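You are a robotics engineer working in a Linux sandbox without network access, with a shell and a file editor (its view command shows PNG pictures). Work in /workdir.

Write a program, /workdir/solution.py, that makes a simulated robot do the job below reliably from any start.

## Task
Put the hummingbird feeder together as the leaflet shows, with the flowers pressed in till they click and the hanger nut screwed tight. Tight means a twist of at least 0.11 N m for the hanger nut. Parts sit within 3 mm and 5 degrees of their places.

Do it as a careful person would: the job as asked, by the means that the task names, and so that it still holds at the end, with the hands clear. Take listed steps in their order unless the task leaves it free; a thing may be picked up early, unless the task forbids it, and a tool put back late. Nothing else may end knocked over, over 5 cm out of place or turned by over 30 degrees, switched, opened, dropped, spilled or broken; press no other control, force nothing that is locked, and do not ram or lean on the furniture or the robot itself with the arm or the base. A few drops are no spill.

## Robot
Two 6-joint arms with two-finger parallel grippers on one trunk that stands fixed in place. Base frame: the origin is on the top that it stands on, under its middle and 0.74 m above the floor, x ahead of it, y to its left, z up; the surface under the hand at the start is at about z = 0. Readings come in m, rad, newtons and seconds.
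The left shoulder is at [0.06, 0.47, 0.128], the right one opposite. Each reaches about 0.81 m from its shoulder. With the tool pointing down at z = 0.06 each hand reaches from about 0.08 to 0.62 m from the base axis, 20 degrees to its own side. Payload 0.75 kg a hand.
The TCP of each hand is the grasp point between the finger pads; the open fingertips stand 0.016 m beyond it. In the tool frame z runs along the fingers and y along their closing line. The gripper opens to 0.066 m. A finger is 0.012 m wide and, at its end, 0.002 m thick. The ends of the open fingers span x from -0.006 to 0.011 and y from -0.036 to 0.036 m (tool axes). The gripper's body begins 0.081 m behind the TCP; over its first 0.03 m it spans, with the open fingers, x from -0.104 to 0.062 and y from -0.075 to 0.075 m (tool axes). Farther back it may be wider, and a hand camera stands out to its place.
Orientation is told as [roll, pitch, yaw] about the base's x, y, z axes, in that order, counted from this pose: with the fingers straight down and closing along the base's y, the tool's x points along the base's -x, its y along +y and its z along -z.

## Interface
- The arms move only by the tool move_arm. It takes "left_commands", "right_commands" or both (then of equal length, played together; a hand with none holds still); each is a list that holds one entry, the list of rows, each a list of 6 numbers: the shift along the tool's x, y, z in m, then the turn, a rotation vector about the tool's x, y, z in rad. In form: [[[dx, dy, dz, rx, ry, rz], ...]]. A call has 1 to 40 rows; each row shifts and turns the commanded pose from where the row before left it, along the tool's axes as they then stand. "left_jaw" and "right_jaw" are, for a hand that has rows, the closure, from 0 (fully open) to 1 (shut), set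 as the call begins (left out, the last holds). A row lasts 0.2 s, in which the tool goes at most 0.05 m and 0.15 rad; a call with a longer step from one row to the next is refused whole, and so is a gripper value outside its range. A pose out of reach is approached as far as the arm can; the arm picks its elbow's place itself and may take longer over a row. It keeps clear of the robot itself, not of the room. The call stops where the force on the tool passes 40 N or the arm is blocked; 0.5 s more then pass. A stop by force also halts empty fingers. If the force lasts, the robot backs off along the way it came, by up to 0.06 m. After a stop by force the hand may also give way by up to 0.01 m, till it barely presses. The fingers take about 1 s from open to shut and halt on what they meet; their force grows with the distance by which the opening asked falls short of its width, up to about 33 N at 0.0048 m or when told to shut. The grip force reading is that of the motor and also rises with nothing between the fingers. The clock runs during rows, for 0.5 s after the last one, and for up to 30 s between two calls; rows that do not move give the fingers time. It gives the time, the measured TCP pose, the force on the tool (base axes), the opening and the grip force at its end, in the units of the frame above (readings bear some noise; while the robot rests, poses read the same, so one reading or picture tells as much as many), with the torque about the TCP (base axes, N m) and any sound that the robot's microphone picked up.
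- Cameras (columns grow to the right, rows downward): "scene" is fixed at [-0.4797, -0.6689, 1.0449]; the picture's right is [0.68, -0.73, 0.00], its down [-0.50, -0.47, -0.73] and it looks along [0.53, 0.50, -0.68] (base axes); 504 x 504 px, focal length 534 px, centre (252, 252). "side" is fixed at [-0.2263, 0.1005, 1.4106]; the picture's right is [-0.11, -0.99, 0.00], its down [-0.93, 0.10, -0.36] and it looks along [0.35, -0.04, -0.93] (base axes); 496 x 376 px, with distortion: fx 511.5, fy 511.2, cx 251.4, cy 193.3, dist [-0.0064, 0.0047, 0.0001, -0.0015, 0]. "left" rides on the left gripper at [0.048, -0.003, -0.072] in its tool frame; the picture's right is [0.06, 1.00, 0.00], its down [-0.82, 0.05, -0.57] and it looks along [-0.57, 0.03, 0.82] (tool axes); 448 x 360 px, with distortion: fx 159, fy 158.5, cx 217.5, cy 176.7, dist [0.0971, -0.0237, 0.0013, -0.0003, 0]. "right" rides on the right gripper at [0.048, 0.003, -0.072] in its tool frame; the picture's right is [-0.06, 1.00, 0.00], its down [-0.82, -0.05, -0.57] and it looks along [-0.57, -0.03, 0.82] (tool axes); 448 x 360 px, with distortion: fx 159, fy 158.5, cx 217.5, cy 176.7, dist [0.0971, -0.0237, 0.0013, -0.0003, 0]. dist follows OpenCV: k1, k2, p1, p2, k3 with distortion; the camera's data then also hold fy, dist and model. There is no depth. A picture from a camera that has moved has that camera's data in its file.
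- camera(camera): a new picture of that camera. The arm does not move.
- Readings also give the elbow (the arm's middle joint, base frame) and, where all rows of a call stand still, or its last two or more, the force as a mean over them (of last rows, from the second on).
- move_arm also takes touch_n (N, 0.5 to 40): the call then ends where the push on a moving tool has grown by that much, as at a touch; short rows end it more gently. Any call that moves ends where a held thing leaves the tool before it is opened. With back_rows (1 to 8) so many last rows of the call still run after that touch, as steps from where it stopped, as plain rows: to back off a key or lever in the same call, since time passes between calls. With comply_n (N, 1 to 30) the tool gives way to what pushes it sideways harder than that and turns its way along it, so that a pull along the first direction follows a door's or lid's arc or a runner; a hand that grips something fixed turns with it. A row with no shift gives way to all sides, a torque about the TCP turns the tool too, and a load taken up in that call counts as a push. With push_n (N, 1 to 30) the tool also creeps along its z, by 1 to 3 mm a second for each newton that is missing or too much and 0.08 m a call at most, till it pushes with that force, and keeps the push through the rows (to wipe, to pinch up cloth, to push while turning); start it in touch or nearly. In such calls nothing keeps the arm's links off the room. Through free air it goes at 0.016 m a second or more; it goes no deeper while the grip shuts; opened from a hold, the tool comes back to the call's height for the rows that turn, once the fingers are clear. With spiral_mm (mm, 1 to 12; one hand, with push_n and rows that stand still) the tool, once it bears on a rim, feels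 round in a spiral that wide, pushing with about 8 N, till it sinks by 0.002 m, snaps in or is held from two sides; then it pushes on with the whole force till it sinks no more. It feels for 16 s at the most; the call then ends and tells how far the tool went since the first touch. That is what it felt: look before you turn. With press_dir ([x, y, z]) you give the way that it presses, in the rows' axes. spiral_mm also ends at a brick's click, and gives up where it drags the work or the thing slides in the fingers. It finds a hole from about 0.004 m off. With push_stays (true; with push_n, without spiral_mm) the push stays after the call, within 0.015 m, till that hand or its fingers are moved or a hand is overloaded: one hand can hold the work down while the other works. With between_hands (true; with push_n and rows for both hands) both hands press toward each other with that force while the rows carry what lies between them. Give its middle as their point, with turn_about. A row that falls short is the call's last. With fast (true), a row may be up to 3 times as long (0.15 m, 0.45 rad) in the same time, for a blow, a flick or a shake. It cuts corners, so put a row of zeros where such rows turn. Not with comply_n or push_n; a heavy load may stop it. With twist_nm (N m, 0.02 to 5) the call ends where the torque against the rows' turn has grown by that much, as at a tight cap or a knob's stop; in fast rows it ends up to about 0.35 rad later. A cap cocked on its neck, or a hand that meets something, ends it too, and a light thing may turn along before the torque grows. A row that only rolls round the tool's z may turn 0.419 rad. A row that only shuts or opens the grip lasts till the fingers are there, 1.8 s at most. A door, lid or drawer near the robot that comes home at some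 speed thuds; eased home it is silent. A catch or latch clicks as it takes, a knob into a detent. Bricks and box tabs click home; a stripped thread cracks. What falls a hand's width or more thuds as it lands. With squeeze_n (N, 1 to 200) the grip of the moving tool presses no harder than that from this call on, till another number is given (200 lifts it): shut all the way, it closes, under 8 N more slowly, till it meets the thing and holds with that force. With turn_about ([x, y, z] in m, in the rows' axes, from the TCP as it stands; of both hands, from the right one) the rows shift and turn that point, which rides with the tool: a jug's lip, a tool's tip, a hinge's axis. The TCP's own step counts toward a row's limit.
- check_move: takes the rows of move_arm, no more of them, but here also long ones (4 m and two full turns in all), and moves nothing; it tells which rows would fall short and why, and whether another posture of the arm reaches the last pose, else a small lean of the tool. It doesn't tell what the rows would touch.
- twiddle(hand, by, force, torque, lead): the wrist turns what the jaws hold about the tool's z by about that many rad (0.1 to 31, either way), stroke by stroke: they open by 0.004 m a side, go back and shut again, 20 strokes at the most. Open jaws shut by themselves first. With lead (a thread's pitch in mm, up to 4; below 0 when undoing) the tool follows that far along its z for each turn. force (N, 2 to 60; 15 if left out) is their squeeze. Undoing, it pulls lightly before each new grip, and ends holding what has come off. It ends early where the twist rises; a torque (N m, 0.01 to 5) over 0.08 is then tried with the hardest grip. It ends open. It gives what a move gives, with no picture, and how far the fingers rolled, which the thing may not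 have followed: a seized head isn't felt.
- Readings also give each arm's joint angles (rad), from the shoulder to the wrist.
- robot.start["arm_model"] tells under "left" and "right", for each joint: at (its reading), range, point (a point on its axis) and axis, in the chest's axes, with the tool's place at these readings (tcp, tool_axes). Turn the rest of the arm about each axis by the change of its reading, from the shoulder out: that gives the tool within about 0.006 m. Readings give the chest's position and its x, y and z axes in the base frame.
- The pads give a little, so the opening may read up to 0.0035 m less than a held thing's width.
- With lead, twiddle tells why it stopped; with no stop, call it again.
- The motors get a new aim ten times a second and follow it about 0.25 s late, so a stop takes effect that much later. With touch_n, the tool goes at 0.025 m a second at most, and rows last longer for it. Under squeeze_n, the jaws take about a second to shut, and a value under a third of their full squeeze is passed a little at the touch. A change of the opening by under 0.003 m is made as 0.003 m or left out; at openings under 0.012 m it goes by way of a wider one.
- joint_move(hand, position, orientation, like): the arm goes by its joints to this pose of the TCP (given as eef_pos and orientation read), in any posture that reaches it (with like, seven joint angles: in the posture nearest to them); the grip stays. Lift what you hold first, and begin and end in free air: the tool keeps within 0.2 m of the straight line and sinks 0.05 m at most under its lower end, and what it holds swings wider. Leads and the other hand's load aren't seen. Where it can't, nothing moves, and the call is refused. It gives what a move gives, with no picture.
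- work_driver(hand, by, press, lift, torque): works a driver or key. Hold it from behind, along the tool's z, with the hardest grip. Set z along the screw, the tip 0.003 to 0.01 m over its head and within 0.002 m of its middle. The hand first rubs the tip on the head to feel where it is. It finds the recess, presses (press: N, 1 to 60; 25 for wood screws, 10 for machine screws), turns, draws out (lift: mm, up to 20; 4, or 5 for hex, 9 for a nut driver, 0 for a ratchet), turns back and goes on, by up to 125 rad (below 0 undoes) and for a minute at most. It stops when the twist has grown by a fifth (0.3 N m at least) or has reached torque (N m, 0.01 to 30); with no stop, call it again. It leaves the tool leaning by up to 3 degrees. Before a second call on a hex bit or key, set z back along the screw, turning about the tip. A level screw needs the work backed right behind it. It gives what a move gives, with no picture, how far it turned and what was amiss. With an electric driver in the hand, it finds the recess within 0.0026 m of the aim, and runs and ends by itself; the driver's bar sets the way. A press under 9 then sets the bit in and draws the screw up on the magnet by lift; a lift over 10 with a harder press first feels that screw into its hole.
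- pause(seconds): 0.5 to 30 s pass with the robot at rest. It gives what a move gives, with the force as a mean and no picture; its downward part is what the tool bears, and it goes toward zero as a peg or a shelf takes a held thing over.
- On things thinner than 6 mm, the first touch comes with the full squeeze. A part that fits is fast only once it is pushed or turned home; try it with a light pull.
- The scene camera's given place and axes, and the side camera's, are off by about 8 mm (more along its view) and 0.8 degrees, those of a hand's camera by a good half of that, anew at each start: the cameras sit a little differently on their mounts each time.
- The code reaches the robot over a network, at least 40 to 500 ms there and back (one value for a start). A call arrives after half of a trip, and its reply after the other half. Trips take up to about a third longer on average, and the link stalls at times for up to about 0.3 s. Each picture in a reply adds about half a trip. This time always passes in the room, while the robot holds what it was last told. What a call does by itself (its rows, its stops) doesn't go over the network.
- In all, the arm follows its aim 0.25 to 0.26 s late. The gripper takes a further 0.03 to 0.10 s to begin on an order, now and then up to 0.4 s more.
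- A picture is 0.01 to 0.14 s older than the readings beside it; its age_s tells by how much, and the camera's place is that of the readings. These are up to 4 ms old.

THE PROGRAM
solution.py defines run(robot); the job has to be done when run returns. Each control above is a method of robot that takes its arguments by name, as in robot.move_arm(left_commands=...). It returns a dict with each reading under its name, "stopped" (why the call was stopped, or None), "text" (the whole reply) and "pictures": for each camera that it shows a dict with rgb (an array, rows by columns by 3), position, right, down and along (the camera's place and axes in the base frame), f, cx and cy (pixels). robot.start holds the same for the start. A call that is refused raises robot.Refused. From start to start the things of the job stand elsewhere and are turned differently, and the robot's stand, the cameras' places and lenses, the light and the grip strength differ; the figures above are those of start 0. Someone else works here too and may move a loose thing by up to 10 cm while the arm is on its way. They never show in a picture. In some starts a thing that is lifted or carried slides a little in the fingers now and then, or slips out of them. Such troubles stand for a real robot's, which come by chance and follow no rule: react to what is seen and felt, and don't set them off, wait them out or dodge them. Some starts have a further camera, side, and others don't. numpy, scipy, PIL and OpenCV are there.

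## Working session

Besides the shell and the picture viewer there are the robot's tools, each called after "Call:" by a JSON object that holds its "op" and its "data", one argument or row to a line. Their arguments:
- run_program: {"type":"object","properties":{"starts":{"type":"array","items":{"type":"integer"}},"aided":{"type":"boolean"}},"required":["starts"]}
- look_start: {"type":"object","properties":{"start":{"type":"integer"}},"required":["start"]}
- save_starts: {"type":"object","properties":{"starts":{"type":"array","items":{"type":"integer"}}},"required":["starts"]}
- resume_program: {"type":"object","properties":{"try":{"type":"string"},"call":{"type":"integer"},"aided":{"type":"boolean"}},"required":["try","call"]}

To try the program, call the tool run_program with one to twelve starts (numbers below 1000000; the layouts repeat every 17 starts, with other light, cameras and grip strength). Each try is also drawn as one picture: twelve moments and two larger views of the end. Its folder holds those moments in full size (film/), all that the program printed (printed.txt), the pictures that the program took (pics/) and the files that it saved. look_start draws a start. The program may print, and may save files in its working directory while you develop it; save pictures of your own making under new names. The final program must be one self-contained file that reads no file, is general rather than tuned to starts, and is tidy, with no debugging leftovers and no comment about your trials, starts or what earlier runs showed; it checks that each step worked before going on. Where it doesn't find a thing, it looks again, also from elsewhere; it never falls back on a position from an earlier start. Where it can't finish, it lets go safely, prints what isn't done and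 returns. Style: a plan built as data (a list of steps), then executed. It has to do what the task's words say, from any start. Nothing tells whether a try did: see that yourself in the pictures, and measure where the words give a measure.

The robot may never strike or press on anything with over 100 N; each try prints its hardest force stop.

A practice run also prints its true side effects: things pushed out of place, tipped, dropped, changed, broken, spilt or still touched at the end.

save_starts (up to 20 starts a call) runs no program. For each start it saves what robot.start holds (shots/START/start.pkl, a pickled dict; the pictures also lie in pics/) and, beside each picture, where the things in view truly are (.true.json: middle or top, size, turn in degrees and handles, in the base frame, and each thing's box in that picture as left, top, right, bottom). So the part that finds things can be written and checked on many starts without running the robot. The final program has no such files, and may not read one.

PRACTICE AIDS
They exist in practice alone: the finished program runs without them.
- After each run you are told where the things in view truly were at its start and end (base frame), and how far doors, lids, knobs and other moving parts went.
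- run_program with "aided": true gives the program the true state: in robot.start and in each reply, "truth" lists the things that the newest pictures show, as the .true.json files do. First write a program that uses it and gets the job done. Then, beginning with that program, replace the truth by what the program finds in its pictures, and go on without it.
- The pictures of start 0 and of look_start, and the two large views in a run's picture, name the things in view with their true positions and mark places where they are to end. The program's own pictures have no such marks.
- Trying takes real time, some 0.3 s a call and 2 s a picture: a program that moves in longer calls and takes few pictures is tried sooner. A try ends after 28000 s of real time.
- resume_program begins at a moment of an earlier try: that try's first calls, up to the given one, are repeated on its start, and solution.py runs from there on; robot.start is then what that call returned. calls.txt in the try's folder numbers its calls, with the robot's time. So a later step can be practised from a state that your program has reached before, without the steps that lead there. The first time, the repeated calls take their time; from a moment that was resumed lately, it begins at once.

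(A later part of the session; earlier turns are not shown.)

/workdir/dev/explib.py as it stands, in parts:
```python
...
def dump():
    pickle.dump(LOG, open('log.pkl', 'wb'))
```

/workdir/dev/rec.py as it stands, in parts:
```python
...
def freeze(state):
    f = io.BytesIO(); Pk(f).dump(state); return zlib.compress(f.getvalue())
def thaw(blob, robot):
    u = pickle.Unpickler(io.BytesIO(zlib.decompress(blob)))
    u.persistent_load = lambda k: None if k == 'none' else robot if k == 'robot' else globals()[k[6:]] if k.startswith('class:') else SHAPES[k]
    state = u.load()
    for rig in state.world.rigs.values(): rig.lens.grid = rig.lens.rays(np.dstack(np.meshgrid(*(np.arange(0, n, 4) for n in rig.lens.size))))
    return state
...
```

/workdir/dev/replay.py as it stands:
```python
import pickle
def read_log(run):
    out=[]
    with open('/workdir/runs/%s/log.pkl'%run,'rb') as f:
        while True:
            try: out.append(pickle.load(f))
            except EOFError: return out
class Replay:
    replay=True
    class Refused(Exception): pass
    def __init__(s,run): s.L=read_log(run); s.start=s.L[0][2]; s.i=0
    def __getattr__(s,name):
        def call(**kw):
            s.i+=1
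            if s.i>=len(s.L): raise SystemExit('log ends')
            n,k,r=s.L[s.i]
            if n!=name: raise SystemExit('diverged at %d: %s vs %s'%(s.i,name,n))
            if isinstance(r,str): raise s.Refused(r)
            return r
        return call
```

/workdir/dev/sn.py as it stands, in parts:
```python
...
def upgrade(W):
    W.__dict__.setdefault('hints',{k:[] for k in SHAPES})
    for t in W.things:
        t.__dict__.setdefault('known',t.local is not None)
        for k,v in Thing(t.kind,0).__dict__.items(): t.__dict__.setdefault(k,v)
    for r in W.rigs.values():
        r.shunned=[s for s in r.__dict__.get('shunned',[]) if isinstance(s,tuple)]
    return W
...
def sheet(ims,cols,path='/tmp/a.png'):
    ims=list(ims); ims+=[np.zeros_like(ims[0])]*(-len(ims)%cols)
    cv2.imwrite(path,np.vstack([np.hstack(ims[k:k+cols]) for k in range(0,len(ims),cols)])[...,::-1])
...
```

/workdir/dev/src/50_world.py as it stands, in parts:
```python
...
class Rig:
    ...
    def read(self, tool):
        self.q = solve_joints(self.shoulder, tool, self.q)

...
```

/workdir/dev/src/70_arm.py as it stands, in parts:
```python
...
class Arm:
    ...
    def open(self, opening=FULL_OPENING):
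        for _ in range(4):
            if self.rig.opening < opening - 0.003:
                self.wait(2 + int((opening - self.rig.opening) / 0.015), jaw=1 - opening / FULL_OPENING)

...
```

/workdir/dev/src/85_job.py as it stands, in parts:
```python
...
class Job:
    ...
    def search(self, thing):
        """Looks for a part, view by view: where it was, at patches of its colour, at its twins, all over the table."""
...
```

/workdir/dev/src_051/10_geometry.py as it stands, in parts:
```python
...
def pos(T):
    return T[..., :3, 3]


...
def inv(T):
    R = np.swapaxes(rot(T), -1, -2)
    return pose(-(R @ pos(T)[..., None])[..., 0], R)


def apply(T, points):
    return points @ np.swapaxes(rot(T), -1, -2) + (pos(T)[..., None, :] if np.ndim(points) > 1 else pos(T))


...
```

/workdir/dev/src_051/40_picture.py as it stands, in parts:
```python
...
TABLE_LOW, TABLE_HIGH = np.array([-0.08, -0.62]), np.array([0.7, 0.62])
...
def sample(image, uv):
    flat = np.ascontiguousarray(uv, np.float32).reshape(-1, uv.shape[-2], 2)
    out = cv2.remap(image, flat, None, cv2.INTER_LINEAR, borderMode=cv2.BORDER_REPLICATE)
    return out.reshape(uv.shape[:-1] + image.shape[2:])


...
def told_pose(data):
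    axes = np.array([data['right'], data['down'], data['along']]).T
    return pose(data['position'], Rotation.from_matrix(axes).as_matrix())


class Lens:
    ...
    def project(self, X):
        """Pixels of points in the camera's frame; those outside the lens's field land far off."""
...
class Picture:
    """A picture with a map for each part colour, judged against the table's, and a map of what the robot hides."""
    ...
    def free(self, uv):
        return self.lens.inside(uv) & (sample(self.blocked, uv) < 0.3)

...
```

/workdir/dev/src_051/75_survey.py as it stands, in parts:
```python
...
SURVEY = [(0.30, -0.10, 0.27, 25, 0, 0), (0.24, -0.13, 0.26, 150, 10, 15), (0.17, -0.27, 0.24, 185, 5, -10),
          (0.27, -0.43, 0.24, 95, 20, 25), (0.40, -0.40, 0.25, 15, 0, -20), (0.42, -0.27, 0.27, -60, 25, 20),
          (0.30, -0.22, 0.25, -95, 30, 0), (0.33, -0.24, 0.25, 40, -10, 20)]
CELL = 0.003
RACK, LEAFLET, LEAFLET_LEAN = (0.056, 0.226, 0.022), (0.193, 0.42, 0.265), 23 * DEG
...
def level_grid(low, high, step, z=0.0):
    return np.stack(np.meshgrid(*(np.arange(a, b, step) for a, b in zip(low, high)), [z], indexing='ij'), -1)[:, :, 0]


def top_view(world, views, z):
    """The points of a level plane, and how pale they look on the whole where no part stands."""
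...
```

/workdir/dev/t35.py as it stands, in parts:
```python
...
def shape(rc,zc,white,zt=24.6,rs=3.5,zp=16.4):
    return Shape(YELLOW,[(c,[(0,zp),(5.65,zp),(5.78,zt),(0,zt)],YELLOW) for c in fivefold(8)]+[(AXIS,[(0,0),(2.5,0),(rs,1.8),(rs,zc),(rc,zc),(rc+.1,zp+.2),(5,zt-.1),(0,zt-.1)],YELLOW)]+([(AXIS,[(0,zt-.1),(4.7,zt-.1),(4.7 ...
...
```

```bash
cd /workdir/dev; cat src/50_world.py
```

```text
# ---------------------------------------------------------------- what is where

PART_KINDS = ['basin', 'cover', 'shade', 'stopper', 'moat', 'tube'] + ['flower'] * 5 + ['nut']
TWINS = {'flower': 'nut', 'nut': 'flower'}  # parts that are easily taken for each other
PAD = np.array([0.004, 0, 0.011])
STATES = 2 * 24 + 6 * len(PART_KINDS)
JOINT_PLAY = 0.0008
CLOSE = 0.28  # the range from which a camera can judge how a part lies


class Rig:
    """An arm as it truly stands: offsets and play of its joints, and how its camera and its base are seated."""

    def __init__(self, hand, start, first):
        self.hand, self.index = hand, np.arange(first, first + 24)
        self.shoulder = np.round(np.add(start['arm_model'][hand]['point'][1], start['chest position']), 3)
        self.offset, self.play, self.seat, self.base = np.zeros(6), np.zeros(6), pose(), pose(self.shoulder)
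        self.lens = Lens(start['pictures'][hand])
        self.q, self.opening = read_joints(start, hand), start[hand + '_grip_width']
        self.mounts, self.shunned = [], []
        self.note_mount(read_tool(start, hand), told_pose(start['pictures'][hand]))

    def note_mount(self, tool, camera):
        self.mounts.append(inv(tool) @ camera)
        mounts = np.array(self.mounts)
        self.mount = pose(np.median(pos(mounts), 0), Rotation.from_matrix(rot(mounts)).mean().as_matrix())

    def shun(self, weight=1.0, q=None):
        """Notes that a try in some posture, or in the present one, came to nothing."""
        self.shunned.append(((self.q if q is None else q).copy(), weight))

    def distaste(self, q):
        bumps = (weight * np.exp(-(((q - bad) * JOINT_LEVERS) ** 2).sum(-1) / 0.15 ** 2)
                 for bad, weight in self.shunned)
        return sum(bumps, np.zeros(q.shape[:-1]))

    def effort(self, q):
        """What counts against a posture: that it is far off, and that it was tried in vain."""
        return 0.5 * np.sqrt(np.linalg.norm((q - self.q) * JOINT_LEVERS, axis=-1)) + self.distaste(q)

    def read(self, tool):
        self.q = solve_joints(self.shoulder, tool, self.q)

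    def chain(self, q):
        points, axes, T = linkage(np.zeros(3), q + self.offset)
        return apply(self.base, points), axes @ rot(self.base).T, self.base @ T

    def joints_for(self, T, like=None):
        """The joint readings at which the tool truly has these poses."""
        return solve_joints(np.zeros(3), inv(self.base) @ T, None if like is None else like + self.offset) - self.offset

    def world(self):
        return self.chain(self.q + self.play)[2]

    def eye(self):
        return self.seat @ self.mount

    def camera(self):
        return self.world() @ self.eye()

    def range_to(self, place):
        return np.linalg.norm(place - pos(self.camera()))

    def jacobian(self, camera=False):
        points, axes, T = self.chain(self.q + self.play)
        J, joints = np.zeros((6, STATES)), twists(axes, points)
        J[:, self.index] = np.c_[joints, joints, nudges(T, pos(T @ self.seat)) * camera, nudges(pose(), pos(self.base))]
        return J

    def correct(self, x):
        self.offset, self.play = self.offset + x[:6], self.play + x[6:12]
        self.seat, self.base = nudged(self.seat, x[12:18]), nudged(self.base, x[18:])


class Thing:
    """A part. Its pose is relative to its holder: the table (None), a Rig, or the Thing that it is fitted to."""

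    def __init__(self, kind, first):
        self.kind, self.shape, self.index = kind, SHAPES[kind], np.arange(first, first + 6)
        self.holder = self.local = self.match = None
        self.sightings = self.misses = self.tries = 0
        self.known = self.done = False
        self.guesses, self.judged_from, self.upset = [], np.inf, kind in TWINS

    @property
    def sure(self):
        return self.known and not self.misses

    @property
    def big(self):
        return self.shape.radius > 0.05

    def forget(self):
        self.known, self.judged_from = False, np.inf

    def frame(self):
        return pose() if self.holder is None else self.holder.world()

    def world(self):
        return self.frame() @ self.local

    def rides(self, other):
        return self.holder is other or isinstance(self.holder, Thing) and self.holder.rides(other)

    def with_riders(self, world):
        return [thing for thing in world.known() if thing is self or thing.rides(self)]

    def covered(self, world):
        """The height up to which other parts are stacked on this one."""
        return max((pos(t.local)[2] + t.shape.height + 0.003 for t in world.known() if t.holder is self), default=0.0)

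    def place(self):
        return apply(self.world(), self.shape.middle)

    def overlaps(self, other):
        return np.linalg.norm(self.place() - other.place()) < 0.7 * (self.shape.radius + other.shape.radius)

    def floor(self):
        return apply(self.world(), self.shape.hull)[:, 2].min()

    def jacobian(self):
        J = np.zeros((6, STATES)) if self.holder is None else self.holder.jacobian()
        J[:, self.index] = nudges(self.frame(), pos(self.world()))
        return J

    def correct(self, x):
        if self.known:
            self.local = nudged(self.local, x)

    def slack(self):
        """Covariance of a small move that may have happened unseen."""
        if self.holder is None:
            drift = 0.03 if self.misses and self.kind == 'basin' else 0.003
            return table_spread(self.shape, rot(self.local), drift, 0.12)
        if isinstance(self.holder, Rig):
            return pivoted(spread([2 * MM, 1 * MM, 2 * MM], [0.03, 0.08, 0.03]), pos(self.local) - PAD)
        if self.done or self.kind == 'nut':
            return spread(0.2 * MM, [0.002, 0.002, 0.1])
        return spread([0.4 * MM, 0.4 * MM, 2 * MM], [0.01, 0.01, 0.1])


def table_spread(shape, R, shift, spin):
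    """Covariance for a part that rests on the table."""
    level = R[2, 2] > 0.98
    lean = 0.001 if level and shape.radius > 0.02 else 0.015 if level else 0.04
    return spread([shift, shift, 0.15 * MM if level else 0.6 * MM], [lean, lean, spin])


class World:
    """A Kalman filter over both arms' errors and all parts' poses."""

    def __init__(self, start):
        self.rigs = {hand: Rig(hand, start, 24 * k) for k, hand in enumerate(HANDS)}
        self.things = [Thing(kind, 48 + 6 * k) for k, kind in enumerate(PART_KINDS)]
        self.fixtures, self.hints = {}, {kind: [] for kind in SHAPES}
        rig = np.r_[[0.025, 0.015, 0.015, 0.065, 0.04, 0.04], [JOINT_PLAY] * 6, [0.0045] * 3, [0.008] * 3,
                    [0.009, 0.004, 0.003], [0.006] * 3]
        self.P = np.diag(np.r_[rig, rig, np.zeros(STATES - 48)] ** 2)

    def all_of(self, kind):
        return [thing for thing in self.things if thing.kind == kind]

    def __getitem__(self, kind):
        return self.all_of(kind)[0]

    def known(self):
        return [thing for thing in self.things if thing.known]

    def wanted(self, kind):
        """The loose parts of a kind that are unknown or were missed."""
        return [thing for thing in self.all_of(kind) if not thing.sure and thing.holder is None]

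    def reset(self, index, covariance):
        self.P[index], self.P[:, index] = 0, 0
        self.P[np.ix_(index, index)] = covariance

    def loosen(self, thing, covariance):
        self.P[np.ix_(thing.index, thing.index)] += covariance

    def put(self, thing, holder, T, covariance):
        """Gives a part a new holder and a new pose in the base frame."""
        thing.known, thing.holder, thing.misses, thing.guesses = True, holder, 0, []
        thing.local = inv(thing.frame()) @ T
        self.reset(thing.index, covariance)

    def lose(self, thing, guesses):
        """Takes a part for lost under where it was; guesses are holders and poses on them where it may have landed."""
        T = thing.shape.resting(thing.place(), turn(2, azimuth(thing.world()[:3, 0])))
        self.put(thing, None, T, table_spread(thing.shape, rot(T), 0.004, 0.1))
        thing.misses, thing.guesses, thing.upset = 1, guesses, True
        for flower in self.all_of('flower'):
            flower.misses += flower.rides(thing)

    def release(self, thing):
        """Takes a part for lying loose where it is."""
        thing.local, thing.holder = thing.world(), None
        self.reset(thing.index, spread(2 * MM, 0.05))

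    def question(self, thing):
        """Has a part that can't be got at judged anew, and forgets what may never have been there."""
        for loose in self.known():
            if loose.holder is None and loose.kind != 'basin':
                if loose.misses or loose is thing and thing.judged_from > CLOSE:
                    loose.forget()
                elif loose is thing:
                    thing.judged_from = np.inf

    def relative(self, rig, thing):
        """A part's pose in a hand camera's frame, and how it changes with the filter's states."""
        camera, T = rig.camera(), thing.world()
        J = thing.jacobian() - rig.jacobian(camera=True)
        return inv(camera) @ T, np.r_[rot(camera).T @ (J[:3] + np.cross(J[3:].T, pos(T)).T), rot(camera).T @ J[3:]]

    def surprise(self, J, match):
        """How unlikely a match is by the filter's lights, as a squared number of deviations."""
        S = J @ self.P @ J.T + match.blur()
        x = S @ np.linalg.solve(match.H @ S + np.eye(6), match.g)
        return x @ np.linalg.solve(S, x) + (x - match.x) @ match.H @ (x - match.x)

    def update(self, J, H, g, blur):
        PJ = self.P @ J.T
        mix = np.linalg.inv(H @ (J @ PJ + blur) + np.eye(6))
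        x = PJ @ mix @ g
        self.P -= PJ @ mix @ H @ PJ.T
        self.P = (self.P + self.P.T) / 2
        for item in list(self.rigs.values()) + self.things:
            item.correct(x[item.index])

    def in_front(self, rig, but=None):
        """The other parts, as seen from a hand's camera."""
        back = inv(rig.camera())
        return [(thing.shape, back @ thing.world()) for thing in self.things
                if (thing.sure or thing.holder is rig) and thing is not but]

    def observe(self, rig, data):
        """Takes in a hand camera's picture: follows the known parts, then looks for the others."""
        rig.read(told_pose(data) @ inv(rig.mount))
        rig.play = np.zeros(6)
        self.reset(rig.index[6:12], np.eye(6) * JOINT_PLAY ** 2)
        picture = Picture(data['rgb'], rig.lens, rig.camera())
        for thing in self.things:
            thing.match = None
            if thing.holder is rig:
                sliding = 2 * MM if thing.shape.radius > 0.024 else 0.7 * MM
                self.loosen(thing, spread(UP * sliding, 0, rot(rig.world()).T))
        for thing in sorted(self.known(), key=lambda t: (t.misses, -min(t.sightings, 3))):
            self.follow(rig, picture, thing)
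            if thing.match and rig.range_to(thing.place()) < 0.75 * thing.judged_from:
                self.recheck(rig, picture, thing)
        self.renumber(rig, picture)
        self.discover(rig, picture)
        self.weed()
        return picture

    def follow(self, rig, picture, thing):
        guess, J = self.relative(rig, thing)
        centre = apply(guess, thing.shape.middle)
        far = np.linalg.norm(centre)
        if centre[2] < 0.35 * far - thing.shape.size or far > 0.33 + 7 * thing.shape.radius:
            return
        basin, others = self['basin'], self.in_front(rig, thing)
        loose = [thing, basin] if thing.big and thing.holder is basin and basin.match is None else [thing]
        prior = J @ self.P @ J.T + sum(J[:, part.index] @ part.slack() @ J[:, part.index].T for part in loose)
        shape = SHINY_NUT if thing.kind == 'nut' and thing.holder is not None else thing.shape
        match = Match(picture, shape, guess, prior, others).fit()
        may_spin = thing.shape.five and not isinstance(thing.holder, Thing) and abs(axis_of(thing.world())[2]) > 0.9
        if may_spin and match.support > 0.4 and match.spin_support < 0.5:
            spin = match.spin()
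            better = Match(picture, thing.shape, guess @ pose(R=turn(2, spin)), prior, others).fit()
            if better.spin_support > max(match.spin_support + 0.2, 0.5) and better.spun.sum() > 13:
                match, thing.local = better, thing.local @ pose(R=turn(2, spin))
                self.loosen(thing, spread(0, [0, 0, 0.2], rot(thing.local)))
        if match.support < 0.55:
            thing.misses += match.support < 0.4 and match.view > 0.6 and match.count > 14
            return
        if match.view < 0.25 and match.count < 40:
            return
        if self.surprise(J, match) > 20:
            unmoved = Match(picture, shape, match.guess, J @ self.P @ J.T + match.blur(), others).fit()
            if match.support > unmoved.support + 0.12:
                for part in loose:
                    self.loosen(part, 4 * part.slack())
            else:
                match = unmoved
        self.accept(thing, match, J)
        loose[-1].misses = 0

    def renumber(self, rig, picture):
        """When a flower on the cover is missed, turns the feeder by fifths till its flowers are where they are seen."""
        basin, at, back = self['basin'], self['basin'].local, inv(rig.camera())
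        flowers = [flower for flower in self.all_of('flower') if flower.holder is self['cover']]
        if all(flower.sure for flower in flowers) or not (basin.match or self['cover'].match):
            return

        def proof(fifths):
            basin.local = at @ pose(R=turn(2, fifths * FIFTH))
            matches = [Match(picture, flower.shape, back @ flower.world(), spread(1.5 * MM, 0.03),
                             self.in_front(rig, flower)).fit() for flower in flowers]
            return sum((match.support - 0.45) * match.view for match in matches) - 0.3 * (fifths > 0)

        basin.local = at @ pose(R=turn(2, max(range(5), key=proof) * FIFTH))

    def weed(self):
        """Of two loose parts that seem to lie in the same place, forgets the one that was seen less well."""
        loose = sorted((t for t in self.known() if t.holder is None and not t.big),
                       key=lambda t: (t.misses, t.judged_from))
        for first, second in combinations(loose, 2):
            if first.known and second.known and first.overlaps(second):
                second.forget()

    def accept(self, thing, match, J):
        doubt = max(1, self.surprise(J, match) / 8)
        self.update(J, match.H / doubt, match.g / doubt, match.blur() * doubt)
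        thing.match, thing.misses = match, 0
        thing.sightings += 1

    def identify(self, rig, picture, thing, place, floor, others):
        """Tries the ways in which a part can lie on a level floor about a place; gives the best match.
        Its less usual ways need more proof from afar, and unless it is easily upset or has fallen."""
        camera, shape, proof = rig.camera(), thing.shape, max(rig.range_to(place) / 0.15, 1) * (1 if thing.upset else 4)
        axes, matches = np.kron(np.eye(2), rot(camera).T), []

        def attempt(rest, yaw, about, shift, spin):
            R = turn(2, yaw) @ shape.rests[rest]
            prior = axes @ table_spread(shape, R, shift, spin) @ axes.T + spread(1.5 * MM, 0.015)
            guess = inv(camera) @ shape.resting(about, R, floor)
            match = Match(picture, shape, guess, prior + self.doubt(rig, place), others).fit()
            match.merit = match.judged() * (1, 0.94, 0.92, 0.78)[rest] ** proof
            matches.append(match)
            return match

        lying = [rest for rest, R in enumerate(shape.rests) if abs(R[2, 2]) < 0.98]
        for rest, R in enumerate(shape.rests):
            if rest in lying:
                tried = [attempt(rest, yaw, place, 0.3 * shape.radius, 0.3) for yaw in np.arange(8) * np.pi / 4]
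                for match in sorted(tried, key=lambda match: -match.merit)[:2]:
                    T = camera @ match.pose
                    attempt(lying[0], azimuth(axis_of(T)), apply(T, shape.middle), 0.15 * shape.radius, 0.2)
                continue
            first = attempt(rest, 0, place, 0.3 * shape.radius, 0.05)
            if shape.five and first.support > 0.25:
                T = camera @ first.pose
                yaw = azimuth((rot(T) @ turn(2, first.spin()))[:, 0]) - azimuth(R[:, 0])
                attempt(rest, yaw, apply(T, shape.middle), 0.1 * shape.radius, 0.1).merit *= 1.1
            if max(match.merit for match in matches) > 0.8:
                break
        return max(matches, key=lambda match: match.merit)

    def doubt(self, rig, place):
        """Covariance that the arm's errors give to the table under a place, in the camera's frame."""
        camera, J = rig.camera(), rig.jacobian(camera=True)
        J = np.r_[J[:3] + np.cross(J[3:].T, place).T, J[3:]] * np.array([0, 0, 1, 1, 1, 0])[:, None]
        J = np.kron(np.eye(2), rot(camera).T) @ J
        return J @ self.P @ J.T

    def adopt(self, rig, thing, match):
        """Takes a match for a part that lies loose, whatever was known of it before."""
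        if thing.kind == 'basin' and thing.known:
            match.renumber(inv(rig.camera()) @ thing.world())
        T = rig.camera() @ match.guess
        self.put(thing, None, T, table_spread(thing.shape, rot(T), 0.1, 0.5))
        thing.sightings, thing.judged_from = 0, rig.range_to(thing.place())
        self.accept(thing, match, self.relative(rig, thing)[1])

    def recheck(self, rig, picture, thing):
        """Judges anew how a loose part lies, and whether it isn't rather a twin that is still wanted."""
        if thing.holder is not None or thing.kind == 'basin' or not thing.known:
            return
        where = thing.place(), thing.floor(), self.in_front(rig, thing)
        match = self.identify(rig, picture, thing, *where)
        for twin in sorted(self.wanted(TWINS.get(thing.kind)), key=lambda twin: twin.known)[:1]:
            rival = self.identify(rig, picture, twin, *where)
            if rival.merit > max(match.merit + 0.15, 0.6):
                thing.forget()
                return self.adopt(rig, twin, rival)
        if match.merit < 0.5:
            return
        thing.judged_from = rig.range_to(thing.place())
        if thing.match is None or (angle_between(axis_of(match.pose), axis_of(thing.match.pose)) > 0.2
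                                   and match.merit > thing.match.judged() + 0.08 * (thing.kind == 'nut')):
            self.adopt(rig, thing, match)

    def try_guesses(self, rig, picture, thing):
        """Looks for a lost part at the places on the feeder where it may have landed."""
        camera, others, found = rig.camera(), self.in_front(rig, thing), []
        for holder, local in thing.guesses:
            prior = spread([2 * MM, 2 * MM, 3 * MM], [0.08, 0.08, 0.3], rot(camera).T)
            match = Match(picture, thing.shape, inv(camera) @ holder.world() @ local, prior, others).fit()
            if thing.shape.five and match.support > 0.3:
                match = Match(picture, thing.shape, match.pose @ pose(R=turn(2, match.spin())), prior, others).fit()
            found.append((match.judged(), holder, match))
        merit, holder, match = max(found, key=lambda item: item[0])
        if merit > 0.55:
            self.put(thing, holder, camera @ match.guess, spread([2 * MM, 2 * MM, 4 * MM], [0.1, 0.1, 0.3]))
            self.accept(thing, match, self.relative(rig, thing)[1])

    def discover(self, rig, picture):
        """Looks for parts that are unknown or were missed among the patches of colour that nothing explains."""
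        for thing in self.things:
            if not thing.sure and thing.guesses:
                self.try_guesses(rig, picture, thing)
        for kind in filter(self.wanted, dict.fromkeys(PART_KINDS)):
            shape = SHAPES[kind]
            for place, floor in self.patches(rig, picture, shape):
                wanted = self.wanted(kind)
                if not wanted or any(np.linalg.norm(t.place() - place) < 0.7 * shape.radius
                                     for t in self.all_of(kind) if t.sure):
                    continue
                thing = min(wanted, key=lambda t: np.linalg.norm(t.place() - place) if t.known else 0.04)
                match = self.identify(rig, picture, thing, place, floor, self.in_front(rig))
                self.hints[kind] = [hint for hint in self.hints[kind] if np.linalg.norm(hint - place) > 0.03]
                if match.merit > 0.55:
                    self.adopt(rig, thing, match)
                elif match.merit > 0.2:
                    self.hints[kind].append(place)

    def floors(self, shape):
        """The levels on which a part may lie, from the top down, each with a test of whether a place is over it."""
        cover = self['cover']
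        if cover.known and shape.radius < 0.025 and cover.holder is self['basin']:
            centre = apply(cover.world(), UP * PLATE)
            yield centre[2], lambda place: np.linalg.norm((place - centre)[:2]) < cover.shape.radius
        yield 0.0, on_table

    def patches(self, rig, picture, shape):
        """Places and floors under unexplained patches of a shape's colour and of about its size."""
        camera, lens = rig.camera(), rig.lens
        mask = ((picture.maps[shape.colour] > 0.4) & (picture.blocked == 0)).astype(np.uint8)
        for other, at in self.in_front(rig):
            if other.colour == shape.colour or any({other.colour, shape.colour} <= alike for alike in (PALE, GOLDEN)):
                blank(mask, lens, apply(at, other.hull[other.hull[:, 2] < 0.1]))
            if other.height > 0.1:
                rod = np.concatenate([5 * MM * COMPASS + UP * z for z in np.arange(0.02, 0.21, 0.02)])
                blank(mask, lens, apply(at, rod))
        for name, fixture in self.fixtures.items():
            if name == 'leaflet' or shape.colour in PALE:
                blank(mask, lens, apply(inv(camera), fixture.outline()))
        mask = cv2.morphologyEx(cv2.morphologyEx(mask, cv2.MORPH_CLOSE, disc(3)), cv2.MORPH_OPEN, disc(3))
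        _, labels, stats, centres = cv2.connectedComponentsWithStats(mask)
        places = []
        for label in 1 + np.argsort(-stats[1:, 4])[:25]:
            area, level = stats[label, 4], min(shape.middle[2], 0.02) if shape.five else shape.middle[2]
            for floor, over in self.floors(shape):
                place = at_height(camera, lens.rays(centres[label]), floor + level)
                if over(place):
                    break
            if area < 25 or not over(place) or rig.range_to(place) > 0.35 + 6 * shape.radius:
                continue
            hull = apply(inv(camera), shape.hull[shape.hull[:, 2] < 0.1] + place - UP * level)
            expected = cv2.contourArea(cv2.convexHull(np.float32(lens.project(hull))))
            if 0.25 * expected < area < 1.8 * expected and picture.toned(shape.colour, labels == label):
                places.append((place, floor))
        return places[:7]


def blank(mask, lens, points):
    """Clears what the hull of some points in the camera's frame covers of a mask."""
    points = points[points[:, 2] > 0.2 * np.linalg.norm(points, axis=1)]
    if len(points) > 2:
        hull = cv2.convexHull(np.int32(np.round(lens.project(points))))
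        cv2.fillConvexPoly(mask, hull, 0)
        cv2.polylines(mask, [hull], True, 0, 3)
```

```bash
cd /workdir/dev; cat sn.py; cat mksnaps.py; ls exp; grep -n "class Replay" -A40 exp/*.py | head -80; cat src/40_picture.py
```

```text
"""Perception test bed: worlds as they stood before each look of a run, under the present source."""
import glob,pickle,functools,os
from replay import read_log
G={'__name__':'sol'}
exec(compile(''.join(open(f).read()+'\n' for f in sorted(glob.glob('/workdir/dev/%s/*.py'%os.environ.get('SRC','src'))))+open('/workdir/dev/rec.py').read()+open('/workdir/dev/viz.py').read()+open('/workdir/dev/exp/dbg.py').read().split('def wrap_method')[0],'sol','exec'),G)
globals().update({k:v for k,v in G.items() if not k.startswith('__')})
@functools.lru_cache(1)
def run_data(run):
    L=[x for x in read_log(run) if not isinstance(x[2],str)]
    S={}
    with open('/workdir/runs/%s/snaps.pkl'%run,'rb') as f:
        while True:
            try: S.update(pickle.load(f))
            except EOFError: break
    return L,S
def upgrade(W):
    W.__dict__.setdefault('hints',{k:[] for k in SHAPES})
    for t in W.things:
        t.__dict__.setdefault('known',t.local is not None)
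        for k,v in Thing(t.kind,0).__dict__.items(): t.__dict__.setdefault(k,v)
    for r in W.rigs.values():
        r.shunned=[s for s in r.__dict__.get('shunned',[]) if isinstance(s,tuple)]
    return W
def snap(run,n):
    L,S=run_data(run); hand,blob=S[n]; W=upgrade(thaw(blob,None).world)
    return W,W.rigs[hand],L[n][2]['pictures'][hand],L[n][2].get('truth') or []
def calls(run): return sorted(run_data(run)[1])
def truth_at(run,n): return run_data(run)[0][n][2].get('truth') or []
def runs(pat='0*'): return sorted(p.split('/')[3] for p in glob.glob('/workdir/runs/%s/snaps.pkl'%pat))
def sheet(ims,cols,path='/tmp/a.png'):
    ims=list(ims); ims+=[np.zeros_like(ims[0])]*(-len(ims)%cols)
    cv2.imwrite(path,np.vstack([np.hstack(ims[k:k+cols]) for k in range(0,len(ims),cols)])[...,::-1])
def crop(im,uv,r,k,text=''):
    x,y=np.int32(np.array(uv)*k); im=np.pad(im,((r,r),(r,r),(0,0)))[max(y,0):max(y,0)+2*r,max(x,0):max(x,0)+2*r].copy()
    im=np.pad(im,((0,2*r-im.shape[0]),(0,2*r-im.shape[1]),(0,0)))
    cv2.putText(im,text,(2,12),0,.42,(255,255,255),1,cv2.LINE_AA); return im
from rp import *
import pickle,sys,io,contextlib,types
for run in sys.argv[1:]:
    S={}
    def patch(G):
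        A=G['Arm']; snap=A.snap
        def s(a):
            d=snap(a); S[a.robot.n]=(a.hand,G['freeze'](types.SimpleNamespace(world=a.world))); return d
        A.snap=s
    with contextlib.redirect_stdout(io.StringIO()): replay(run,107 if run=='026_start2' else 330 if run in('027_start6',) else None,patch)
    pickle.dump(S,open('/workdir/runs/%s/snaps.pkl'%run,'wb')); print(run,len(S),flush=True)
creep.py
dbg.py
e1.py
e2.py
e3.py
e4.py
e5.py
e6.py
e7.py
e8.py
e9.py
eye.py
full.py
rest.py
seat.py
seat1.txt
seat2.txt
seat3.txt
seat_blobs.txt
seat_body.txt
selfmap.py
selfmap2.py
strip.py
twist.py
# ---------------------------------------------------------------- pictures

TABLE_LOW, TABLE_HIGH = np.array([-0.08, -0.62]), np.array([0.7, 0.62])


def ramp(x, low, high):
    return np.clip((x - low) / np.subtract(high, low, dtype=np.float32), 0, 1)


def sample(image, uv):
    flat = np.ascontiguousarray(uv, np.float32).reshape(-1, uv.shape[-2], 2)
    out = cv2.remap(image, flat, None, cv2.INTER_LINEAR, borderMode=cv2.BORDER_REPLICATE)
    return out.reshape(uv.shape[:-1] + image.shape[2:])


def disc(size):
    return cv2.getStructuringElement(cv2.MORPH_ELLIPSE, (size, size))


def on_table(P):
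    return ((P[..., :2] > TABLE_LOW) & (P[..., :2] < TABLE_HIGH)).all(-1)


def at_height(camera, rays, z):
    """Where rays in the camera's frame meet a level plane; those that miss it land far off."""
    rays = rays @ rot(camera).T
    return pos(camera) + rays * ((z - pos(camera)[2]) / np.minimum(rays[..., 2:], -1e-3))


def hues(rgb, wood):
    """How much redder than green, and greener than blue, each pixel is than the wood."""
    r, g, b = np.moveaxis(np.log(rgb / wood + 0.07), -1, 0).astype(np.float32)
    return r - g, g - b


def uncut(rgb, wood, usual_blue):
    """Gives back the green and red that a camera has cut off from bright wood, as the next channel suggests them."""
    rgb, woody = rgb.copy(), 1 - ramp(rgb[..., 2], min(1.25 * usual_blue, 236), min(1.5 * usual_blue, 250))
    for k in (1, 0):
        cut_off = np.maximum(rgb[..., k + 1] * wood[k] / wood[k + 1] - rgb[..., k], 0)
        rgb[..., k] += woody * ramp(rgb[..., k], 244, 252) * cut_off
    return rgb


def told_pose(data):
    axes = np.array([data['right'], data['down'], data['along']]).T
    return pose(data['position'], Rotation.from_matrix(axes).as_matrix())


class Lens:
    """A camera's optics, and the table's tint as that camera renders it."""

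    def __init__(self, data):
        self.size = np.array(data['rgb'].shape[1::-1])
        self.focal = np.array([data['f'], data.get('fy', data['f'])], float)
        self.centre = np.array([data['cx'], data['cy']], float)
        self.dist = np.array(data.get('dist', np.zeros(5)), float)
        self.grid = self.rays(np.dstack(np.meshgrid(*(np.arange(0, n, 4) for n in self.size))))
        self.tints = []

    def project(self, X):
        """Pixels of points in the camera's frame; those outside the lens's field land far off."""
        x, y = (np.clip(X[..., k] / np.maximum(X[..., 2], 1e-6), -9, 9) for k in (0, 1))
        r2 = np.minimum(x * x + y * y, 3.6)
        k1, k2, p1, p2, k3 = self.dist
        gain = 1 + r2 * (k1 + r2 * (k2 + r2 * k3))
        bent = np.stack([x * gain + 2 * p1 * x * y + p2 * (r2 + 2 * x * x),
                         y * gain + p1 * (r2 + 2 * y * y) + 2 * p2 * x * y], -1)
        return bent * self.focal + self.centre

    def slopes(self, X):
        """How the pixels move with the points."""
        return np.stack([self.project(X + step) - self.project(X - step) for step in np.eye(3) * 1e-5], -1) / 2e-5

    def rays(self, uv):
        uv = np.asarray(uv, float)
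        flat = np.concatenate([(uv - self.centre) / self.focal, np.ones(uv.shape[:-1] + (1,))], -1)
        for _ in range(10):
            flat[..., :2] += 0.85 * (uv - self.project(flat)) / self.focal
        return unit(flat)

    def inside(self, uv, margin=3):
        return ((uv >= margin) & (uv <= self.size - 1 - margin)).all(-1)


class Picture:
    """A picture with a map for each part colour, judged against the table's, and a map of what the robot hides."""

    def __init__(self, rgb, lens, camera):
        self.rgb, self.lens = rgb.astype(np.float32), lens
        soft = cv2.GaussianBlur(self.rgb, (0, 0), 0.6)
        table = soft[::4, ::4][on_table(at_height(camera, lens.grid, 0.0))]
        table = table[table.max(1) > 70]
        wood = self.wood(table[table.max(1) < 250])
        warm, gold = hues(soft, wood)
        self.light = np.log(soft.mean(-1) / min(np.mean(wood), 175) + 0.02).astype(np.float32)
        self.pale = -sum(hues(uncut(soft, wood, np.median(table[:, 2]) if len(table) else wood[2]), wood))
        self.rust = warm - 0.25 * self.light
        lit = ramp(self.light, -2.2, -1.5)
        self.maps = {
            RED: ramp(warm, 0.12, 0.5) * ramp(warm - gold, 0.1, 0.5) * lit,
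            YELLOW: ramp(gold, 0.12, 0.5) * ramp(gold - warm, 0.05, 0.4) * lit,
            BRASS: (ramp(gold, 0.08, 0.38) * ramp(gold + 0.5 * warm, 0.05, 0.3)
                    * ramp(gold - 0.3 * warm, 0.0, 0.15) * lit),
            GREEN: ramp(-warm, 0.2, 0.45) * ramp(gold - 0.6 * warm, -0.02, 0.18) * lit,
            BLUE: ramp(self.pale, 0.25, 0.95) * ramp(-gold, 0.15, 0.35),
            WHITE: ramp(self.pale, 0.15, 0.4) * ramp(self.light, -0.35, 0.1) * ramp(warm, -0.6, -0.45),
            CLEAR: ramp(self.pale, 0.05, 0.35) * ramp(self.light, -0.45, -0.05) * ramp(warm, -0.6, -0.45),
            MIRROR: np.ones_like(warm),
        }
        self.blocked = self.robot_mask()

    def wood(self, pixels):
        tint = -np.diff(np.log(pixels + 1), axis=1)
        usual = np.median(self.lens.tints, 0) if self.lens.tints else np.array([0.22, 0.33])
        for window in (0.12, 0.08) if self.lens.tints else (0.3, 0.15, 0.08):
            alike = (np.abs(tint - usual) < window).all(1)
            if alike.sum() < 300:
                return 130 * np.exp([usual[0], 0, -usual[1]])
            usual = np.median(tint[alike], 0)
        self.lens.tints.append(usual)
        return np.median(pixels[alike, 1]) * np.exp([usual[0], 0, -usual[1]])

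    def robot_mask(self):
        """The robot is what is dark, without colour and reaches in from the picture's border."""
        r, g, b = np.moveaxis(cv2.GaussianBlur(self.rgb, (0, 0), 1.0), -1, 0)
        grey = (b < 1.6 * r + 7) & (g < 1.35 * r + 7) & (r < 1.6 * g + 7) & (g < 2 * b + 7)
        dark = (np.maximum.reduce([r, g, b]) < 64) & grey
        labels = cv2.connectedComponents(cv2.morphologyEx(dark.astype(np.uint8), cv2.MORPH_OPEN, disc(5)))[1]
        rim = np.r_[labels[0], labels[-1], labels[:, 0], labels[:, -1]]
        return cv2.dilate(np.isin(labels, rim[rim > 0]).astype(np.uint8), disc(7)).astype(np.float32)

    def toned(self, colour, where):
        """Whether a whole patch has the colour's tone: yellow or brass, blue or grey, clear plastic or pale wood."""
        rust, pale, light = (np.median(values[where]) for values in (self.rust, self.pale, self.light))
        return {YELLOW: rust < 0.1, BRASS: rust > 0.07, BLUE: np.quantile(self.pale[where], 0.9) > 0.75,
                CLEAR: pale > 0.25, WHITE: pale > 0.27 and light > 0.25}.get(colour, True)

    def free(self, uv):
        return self.lens.inside(uv) & (sample(self.blocked, uv) < 0.3)

    def find_edges(self, uv, normal, kind, hue, reach):
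        """How far along each normal the picture's edge lies, and how clear it is (0 where none is found)."""
        steps = np.arange(-2 * reach - 6, 2 * reach + 6.5) / 2
        line = uv[:, None] + normal[:, None] * steps[:, None]
        side = normal[:, None, ::-1] * [0.8, -0.8]
        colour = (sample(self.rgb, line) + sample(self.rgb, line + side) + sample(self.rgb, line - side)) / 3
        slope = colour[:, 2:] - colour[:, :-2]
        strength = np.linalg.norm(slope, axis=-1)[:, 3:-3]
        contrast = strength / (np.minimum(np.linalg.norm(colour[:, 4:-4], axis=-1), 230) + 40)
        inner, outer = np.zeros((2,) + strength.shape)
        for h in np.unique(hue):
            score = sample(self.maps[h], line[hue == h])
            inner[hue == h] = np.maximum.reduce([score[:, :-8], score[:, 1:-7], score[:, 2:-6]])
            outer[hue == h] = np.minimum(score[:, 7:-1], score[:, 8:])
        gate = np.select([((kind == OUTLINE) & (hue != MIRROR))[:, None], kind[:, None] == HOLE],
                         [ramp(inner - outer, 0.1, 0.6), (slope.sum(-1)[:, 3:-3] > 0) * ramp(outer, 0.05, 0.4)],
                         ramp(inner, 0.15, 0.5))
        steps = steps[5:-5]
        peak = (strength[:, 1:-1] >= strength[:, :-2]) & (strength[:, 1:-1] > strength[:, 2:])
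        merit = (gate * ramp(contrast, 0.015, 0.14) * (1 + contrast))[:, 1:-1] * peak
        best = np.argmax(merit * np.exp(-0.5 * (steps / (0.6 * reach + 0.5)) ** 2), 1)
        rows = np.arange(len(uv))
        before, at, after = (strength[rows, best + k] for k in range(3))
        bend = np.minimum(before - 2 * at + after, -1e-6)
        offset = steps[best] + np.clip(0.25 * (before - after) / bend, -0.25, 0.25)
        return offset, np.minimum(merit[rows, best], 1) * self.free(uv + normal * offset[:, None])
```

```bash
cd /workdir/dev; ls ../runs | wc -l; ls ../runs/054_start195 | head -30; ls ../runs/052_start170 | head; du -sh ../runs; df -h /workdir | tail -1; ls ../shots | wc -l; ls ../shots/0 ../shots/0/pics
```

```text
248
calls.txt
cp_00.bin
cp_01.bin
cp_02.bin
cp_03.bin
cp_04.bin
cp_05.bin
cp_06.bin
detail.txt
film
film.png
log.pkl
pics
printed.txt
solution.py
v0059_left.jpg
v0065_left.jpg
v0068_left.jpg
v0072_left.jpg
v0101_left.jpg
v0105_left.jpg
v0111_left.jpg
v0115_left.jpg
v0118_left.jpg
v0134_left.jpg
v0140_left.jpg
v0146_left.jpg
v0150_left.jpg
v0153_left.jpg
v0171_left.jpg
calls.txt
film
film.png
pics
printed.txt
solution.py
17G	../runs
/dev/vda        252G   19G   64G  23% /
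78
../shots/0:
pics
start.pkl

../shots/0/pics:
000_left.json
000_left.png
000_left.true.json
000_right.json
000_right.png
000_right.true.json
000_scene.json
000_scene.png
000_scene.true.json
000_side.json
000_side.png
000_side.true.json
```

```bash
cd /workdir/dev; cat > t96.py <<'EOF'
"""Cache of survey views per dev run, with the true rack."""
from sn import *
import re,sys
os.makedirs('/tmp/rk',exist_ok=True)
for f in sorted(glob.glob('/workdir/runs/0[3-9]*/cp_00.bin')):
    run=f.split('/')[3]
    if os.path.exists('/tmp/rk/%s.pkl'%run): continue
    try:
        L=[x for x in read_log(run) if not isinstance(x[2],str)]
        W=upgrade(thaw(open(f,'rb').read(),None).world)
    except Exception as e: print(run,'skip',e); continue
    n=int(re.search(r'#(\d+) SURVEY',open('/workdir/runs/%s/detail.txt'%run).read())[1])
    shots=[(kw['camera'],r['pictures'][kw['camera']]) for name,kw,r in L[:n+1] if name=='camera']
    truth={}
    for name,kw,r in L[:n+1]:
        for o in r.get('truth') or []: truth[o['name']]=o
    start=L[0][2]
    pickle.dump((freeze(__import__('types').SimpleNamespace(world=W)),shots,truth,{k:v for k,v in start['pictures'].items() if k in('scene','side')}),open('/tmp/rk/%s.pkl'%run,'wb'))
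    rk=W.fixtures.get('rack'); t=truth.get('flower rack')
    err=None if rk is None or t is None else np.linalg.norm(pos(rk.T)[:2]-t['centre'][:2])*1e3
    if err is None or err>14: print(run,len(shots),err,t and t['centre'],flush=True)
print(len(glob.glob('/tmp/rk/*.pkl')))
EOF
python3 t96.py; du -sh /tmp/rk
```

```text
030_start1 skip [Errno 2] No such file or directory: '/workdir/runs/030_start1/log.pkl'
030_start12 skip [Errno 2] No such file or directory: '/workdir/runs/030_start12/log.pkl'
030_start16 skip [Errno 2] No such file or directory: '/workdir/runs/030_start16/log.pkl'
030_start2 skip [Errno 2] No such file or directory: '/workdir/runs/030_start2/log.pkl'
030_start20 skip [Errno 2] No such file or directory: '/workdir/runs/030_start20/log.pkl'
030_start25 skip [Errno 2] No such file or directory: '/workdir/runs/030_start25/log.pkl'
030_start28 skip [Errno 2] No such file or directory: '/workdir/runs/030_start28/log.pkl'
030_start32 skip [Errno 2] No such file or directory: '/workdir/runs/030_start32/log.pkl'
030_start5 skip [Errno 2] No such file or directory: '/workdir/runs/030_start5/log.pkl'
030_start6 skip [Errno 2] No such file or directory: '/workdir/runs/030_start6/log.pkl'
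030_start9 skip [Errno 2] No such file or directory: '/workdir/runs/030_start9/log.pkl'
032_start52 16 14.00000000000029 [0.248, -0.341, 0.011]
036_start69 16 17.262676501632406 [0.248, -0.341, 0.011]
039_start69 16 20.22374841615702 [0.248, -0.341, 0.011]
045_start103 16 14.317821063276696 [0.248, -0.341, 0.011]
047_start120 16 14.317821063276696 [0.248, -0.341, 0.011]
050_start148 16 15.620499351812846 [0.26, -0.185, 0.011]
050_start154 16 14.317821063276696 [0.248, -0.341, 0.011]
053_start188 16 14.317821063276696 [0.248, -0.341, 0.011]
054_start195 16 533.3713528115294 [0.207, -0.122, 0.011]
054_start205 16 14.317821063276696 [0.248, -0.341, 0.011]
145
1.3G	/tmp/rk
```

```bash
cd /workdir/dev; cat > t97.py <<'EOF'
"""Rack finding on the cached surveys."""
from sn import *
import sys
def load(run):
    blob,shots,truth,fixed=pickle.load(open('/tmp/rk/%s.pkl'%run,'rb'))
    W=upgrade(thaw(blob,None).world); views=[]
    for hand,data in shots:
        rig=W.rigs[hand]; rig.read(told_pose(data)@inv(rig.mount)); rig.play=np.zeros(6)
        views.append((rig.camera(),Picture(data['rgb'],rig.lens,rig.camera())))
    return W,views,truth,fixed
def all_runs(): return sorted(os.path.basename(f)[:-4] for f in glob.glob('/tmp/rk/*.pkl'))
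def top_rgb(views,z):
    P=level_grid(TABLE_LOW,TABLE_HIGH,CELL,z); tot=np.zeros(P.shape); w=np.zeros(P.shape[:2])
    for camera,pic in views:
        C=apply(inv(camera),P); uv=pic.lens.project(C); k=pic.free(uv)/(C*C).sum(-1)
        tot+=k[...,None]*sample(pic.rgb,uv); w+=k
    return np.uint8(tot/(w[...,None]+1e-9))
if __name__=='__main__':
    ims=[]
    for run in sys.argv[1:]:
        W,views,truth,fixed=load(run)
        P,pale=top_view(W,views,RACK[2])
        ims+=[cv2.resize(x[::-1,::-1],None,fx=1.5,fy=1.5) for x in (top_rgb(views,RACK[2]),np.uint8(np.dstack([pale]*3)*255))]
    sheet(ims,2)
    W,views,truth,fixed=load(sys.argv[1])
    sheet([cv2.resize(np.uint8(p.rgb),None,fx=.75,fy=.75) for c,p in views],4,'/tmp/b.png')
EOF
python3 t97.py 054_start195 049_start144
```

```text
(no output)
```

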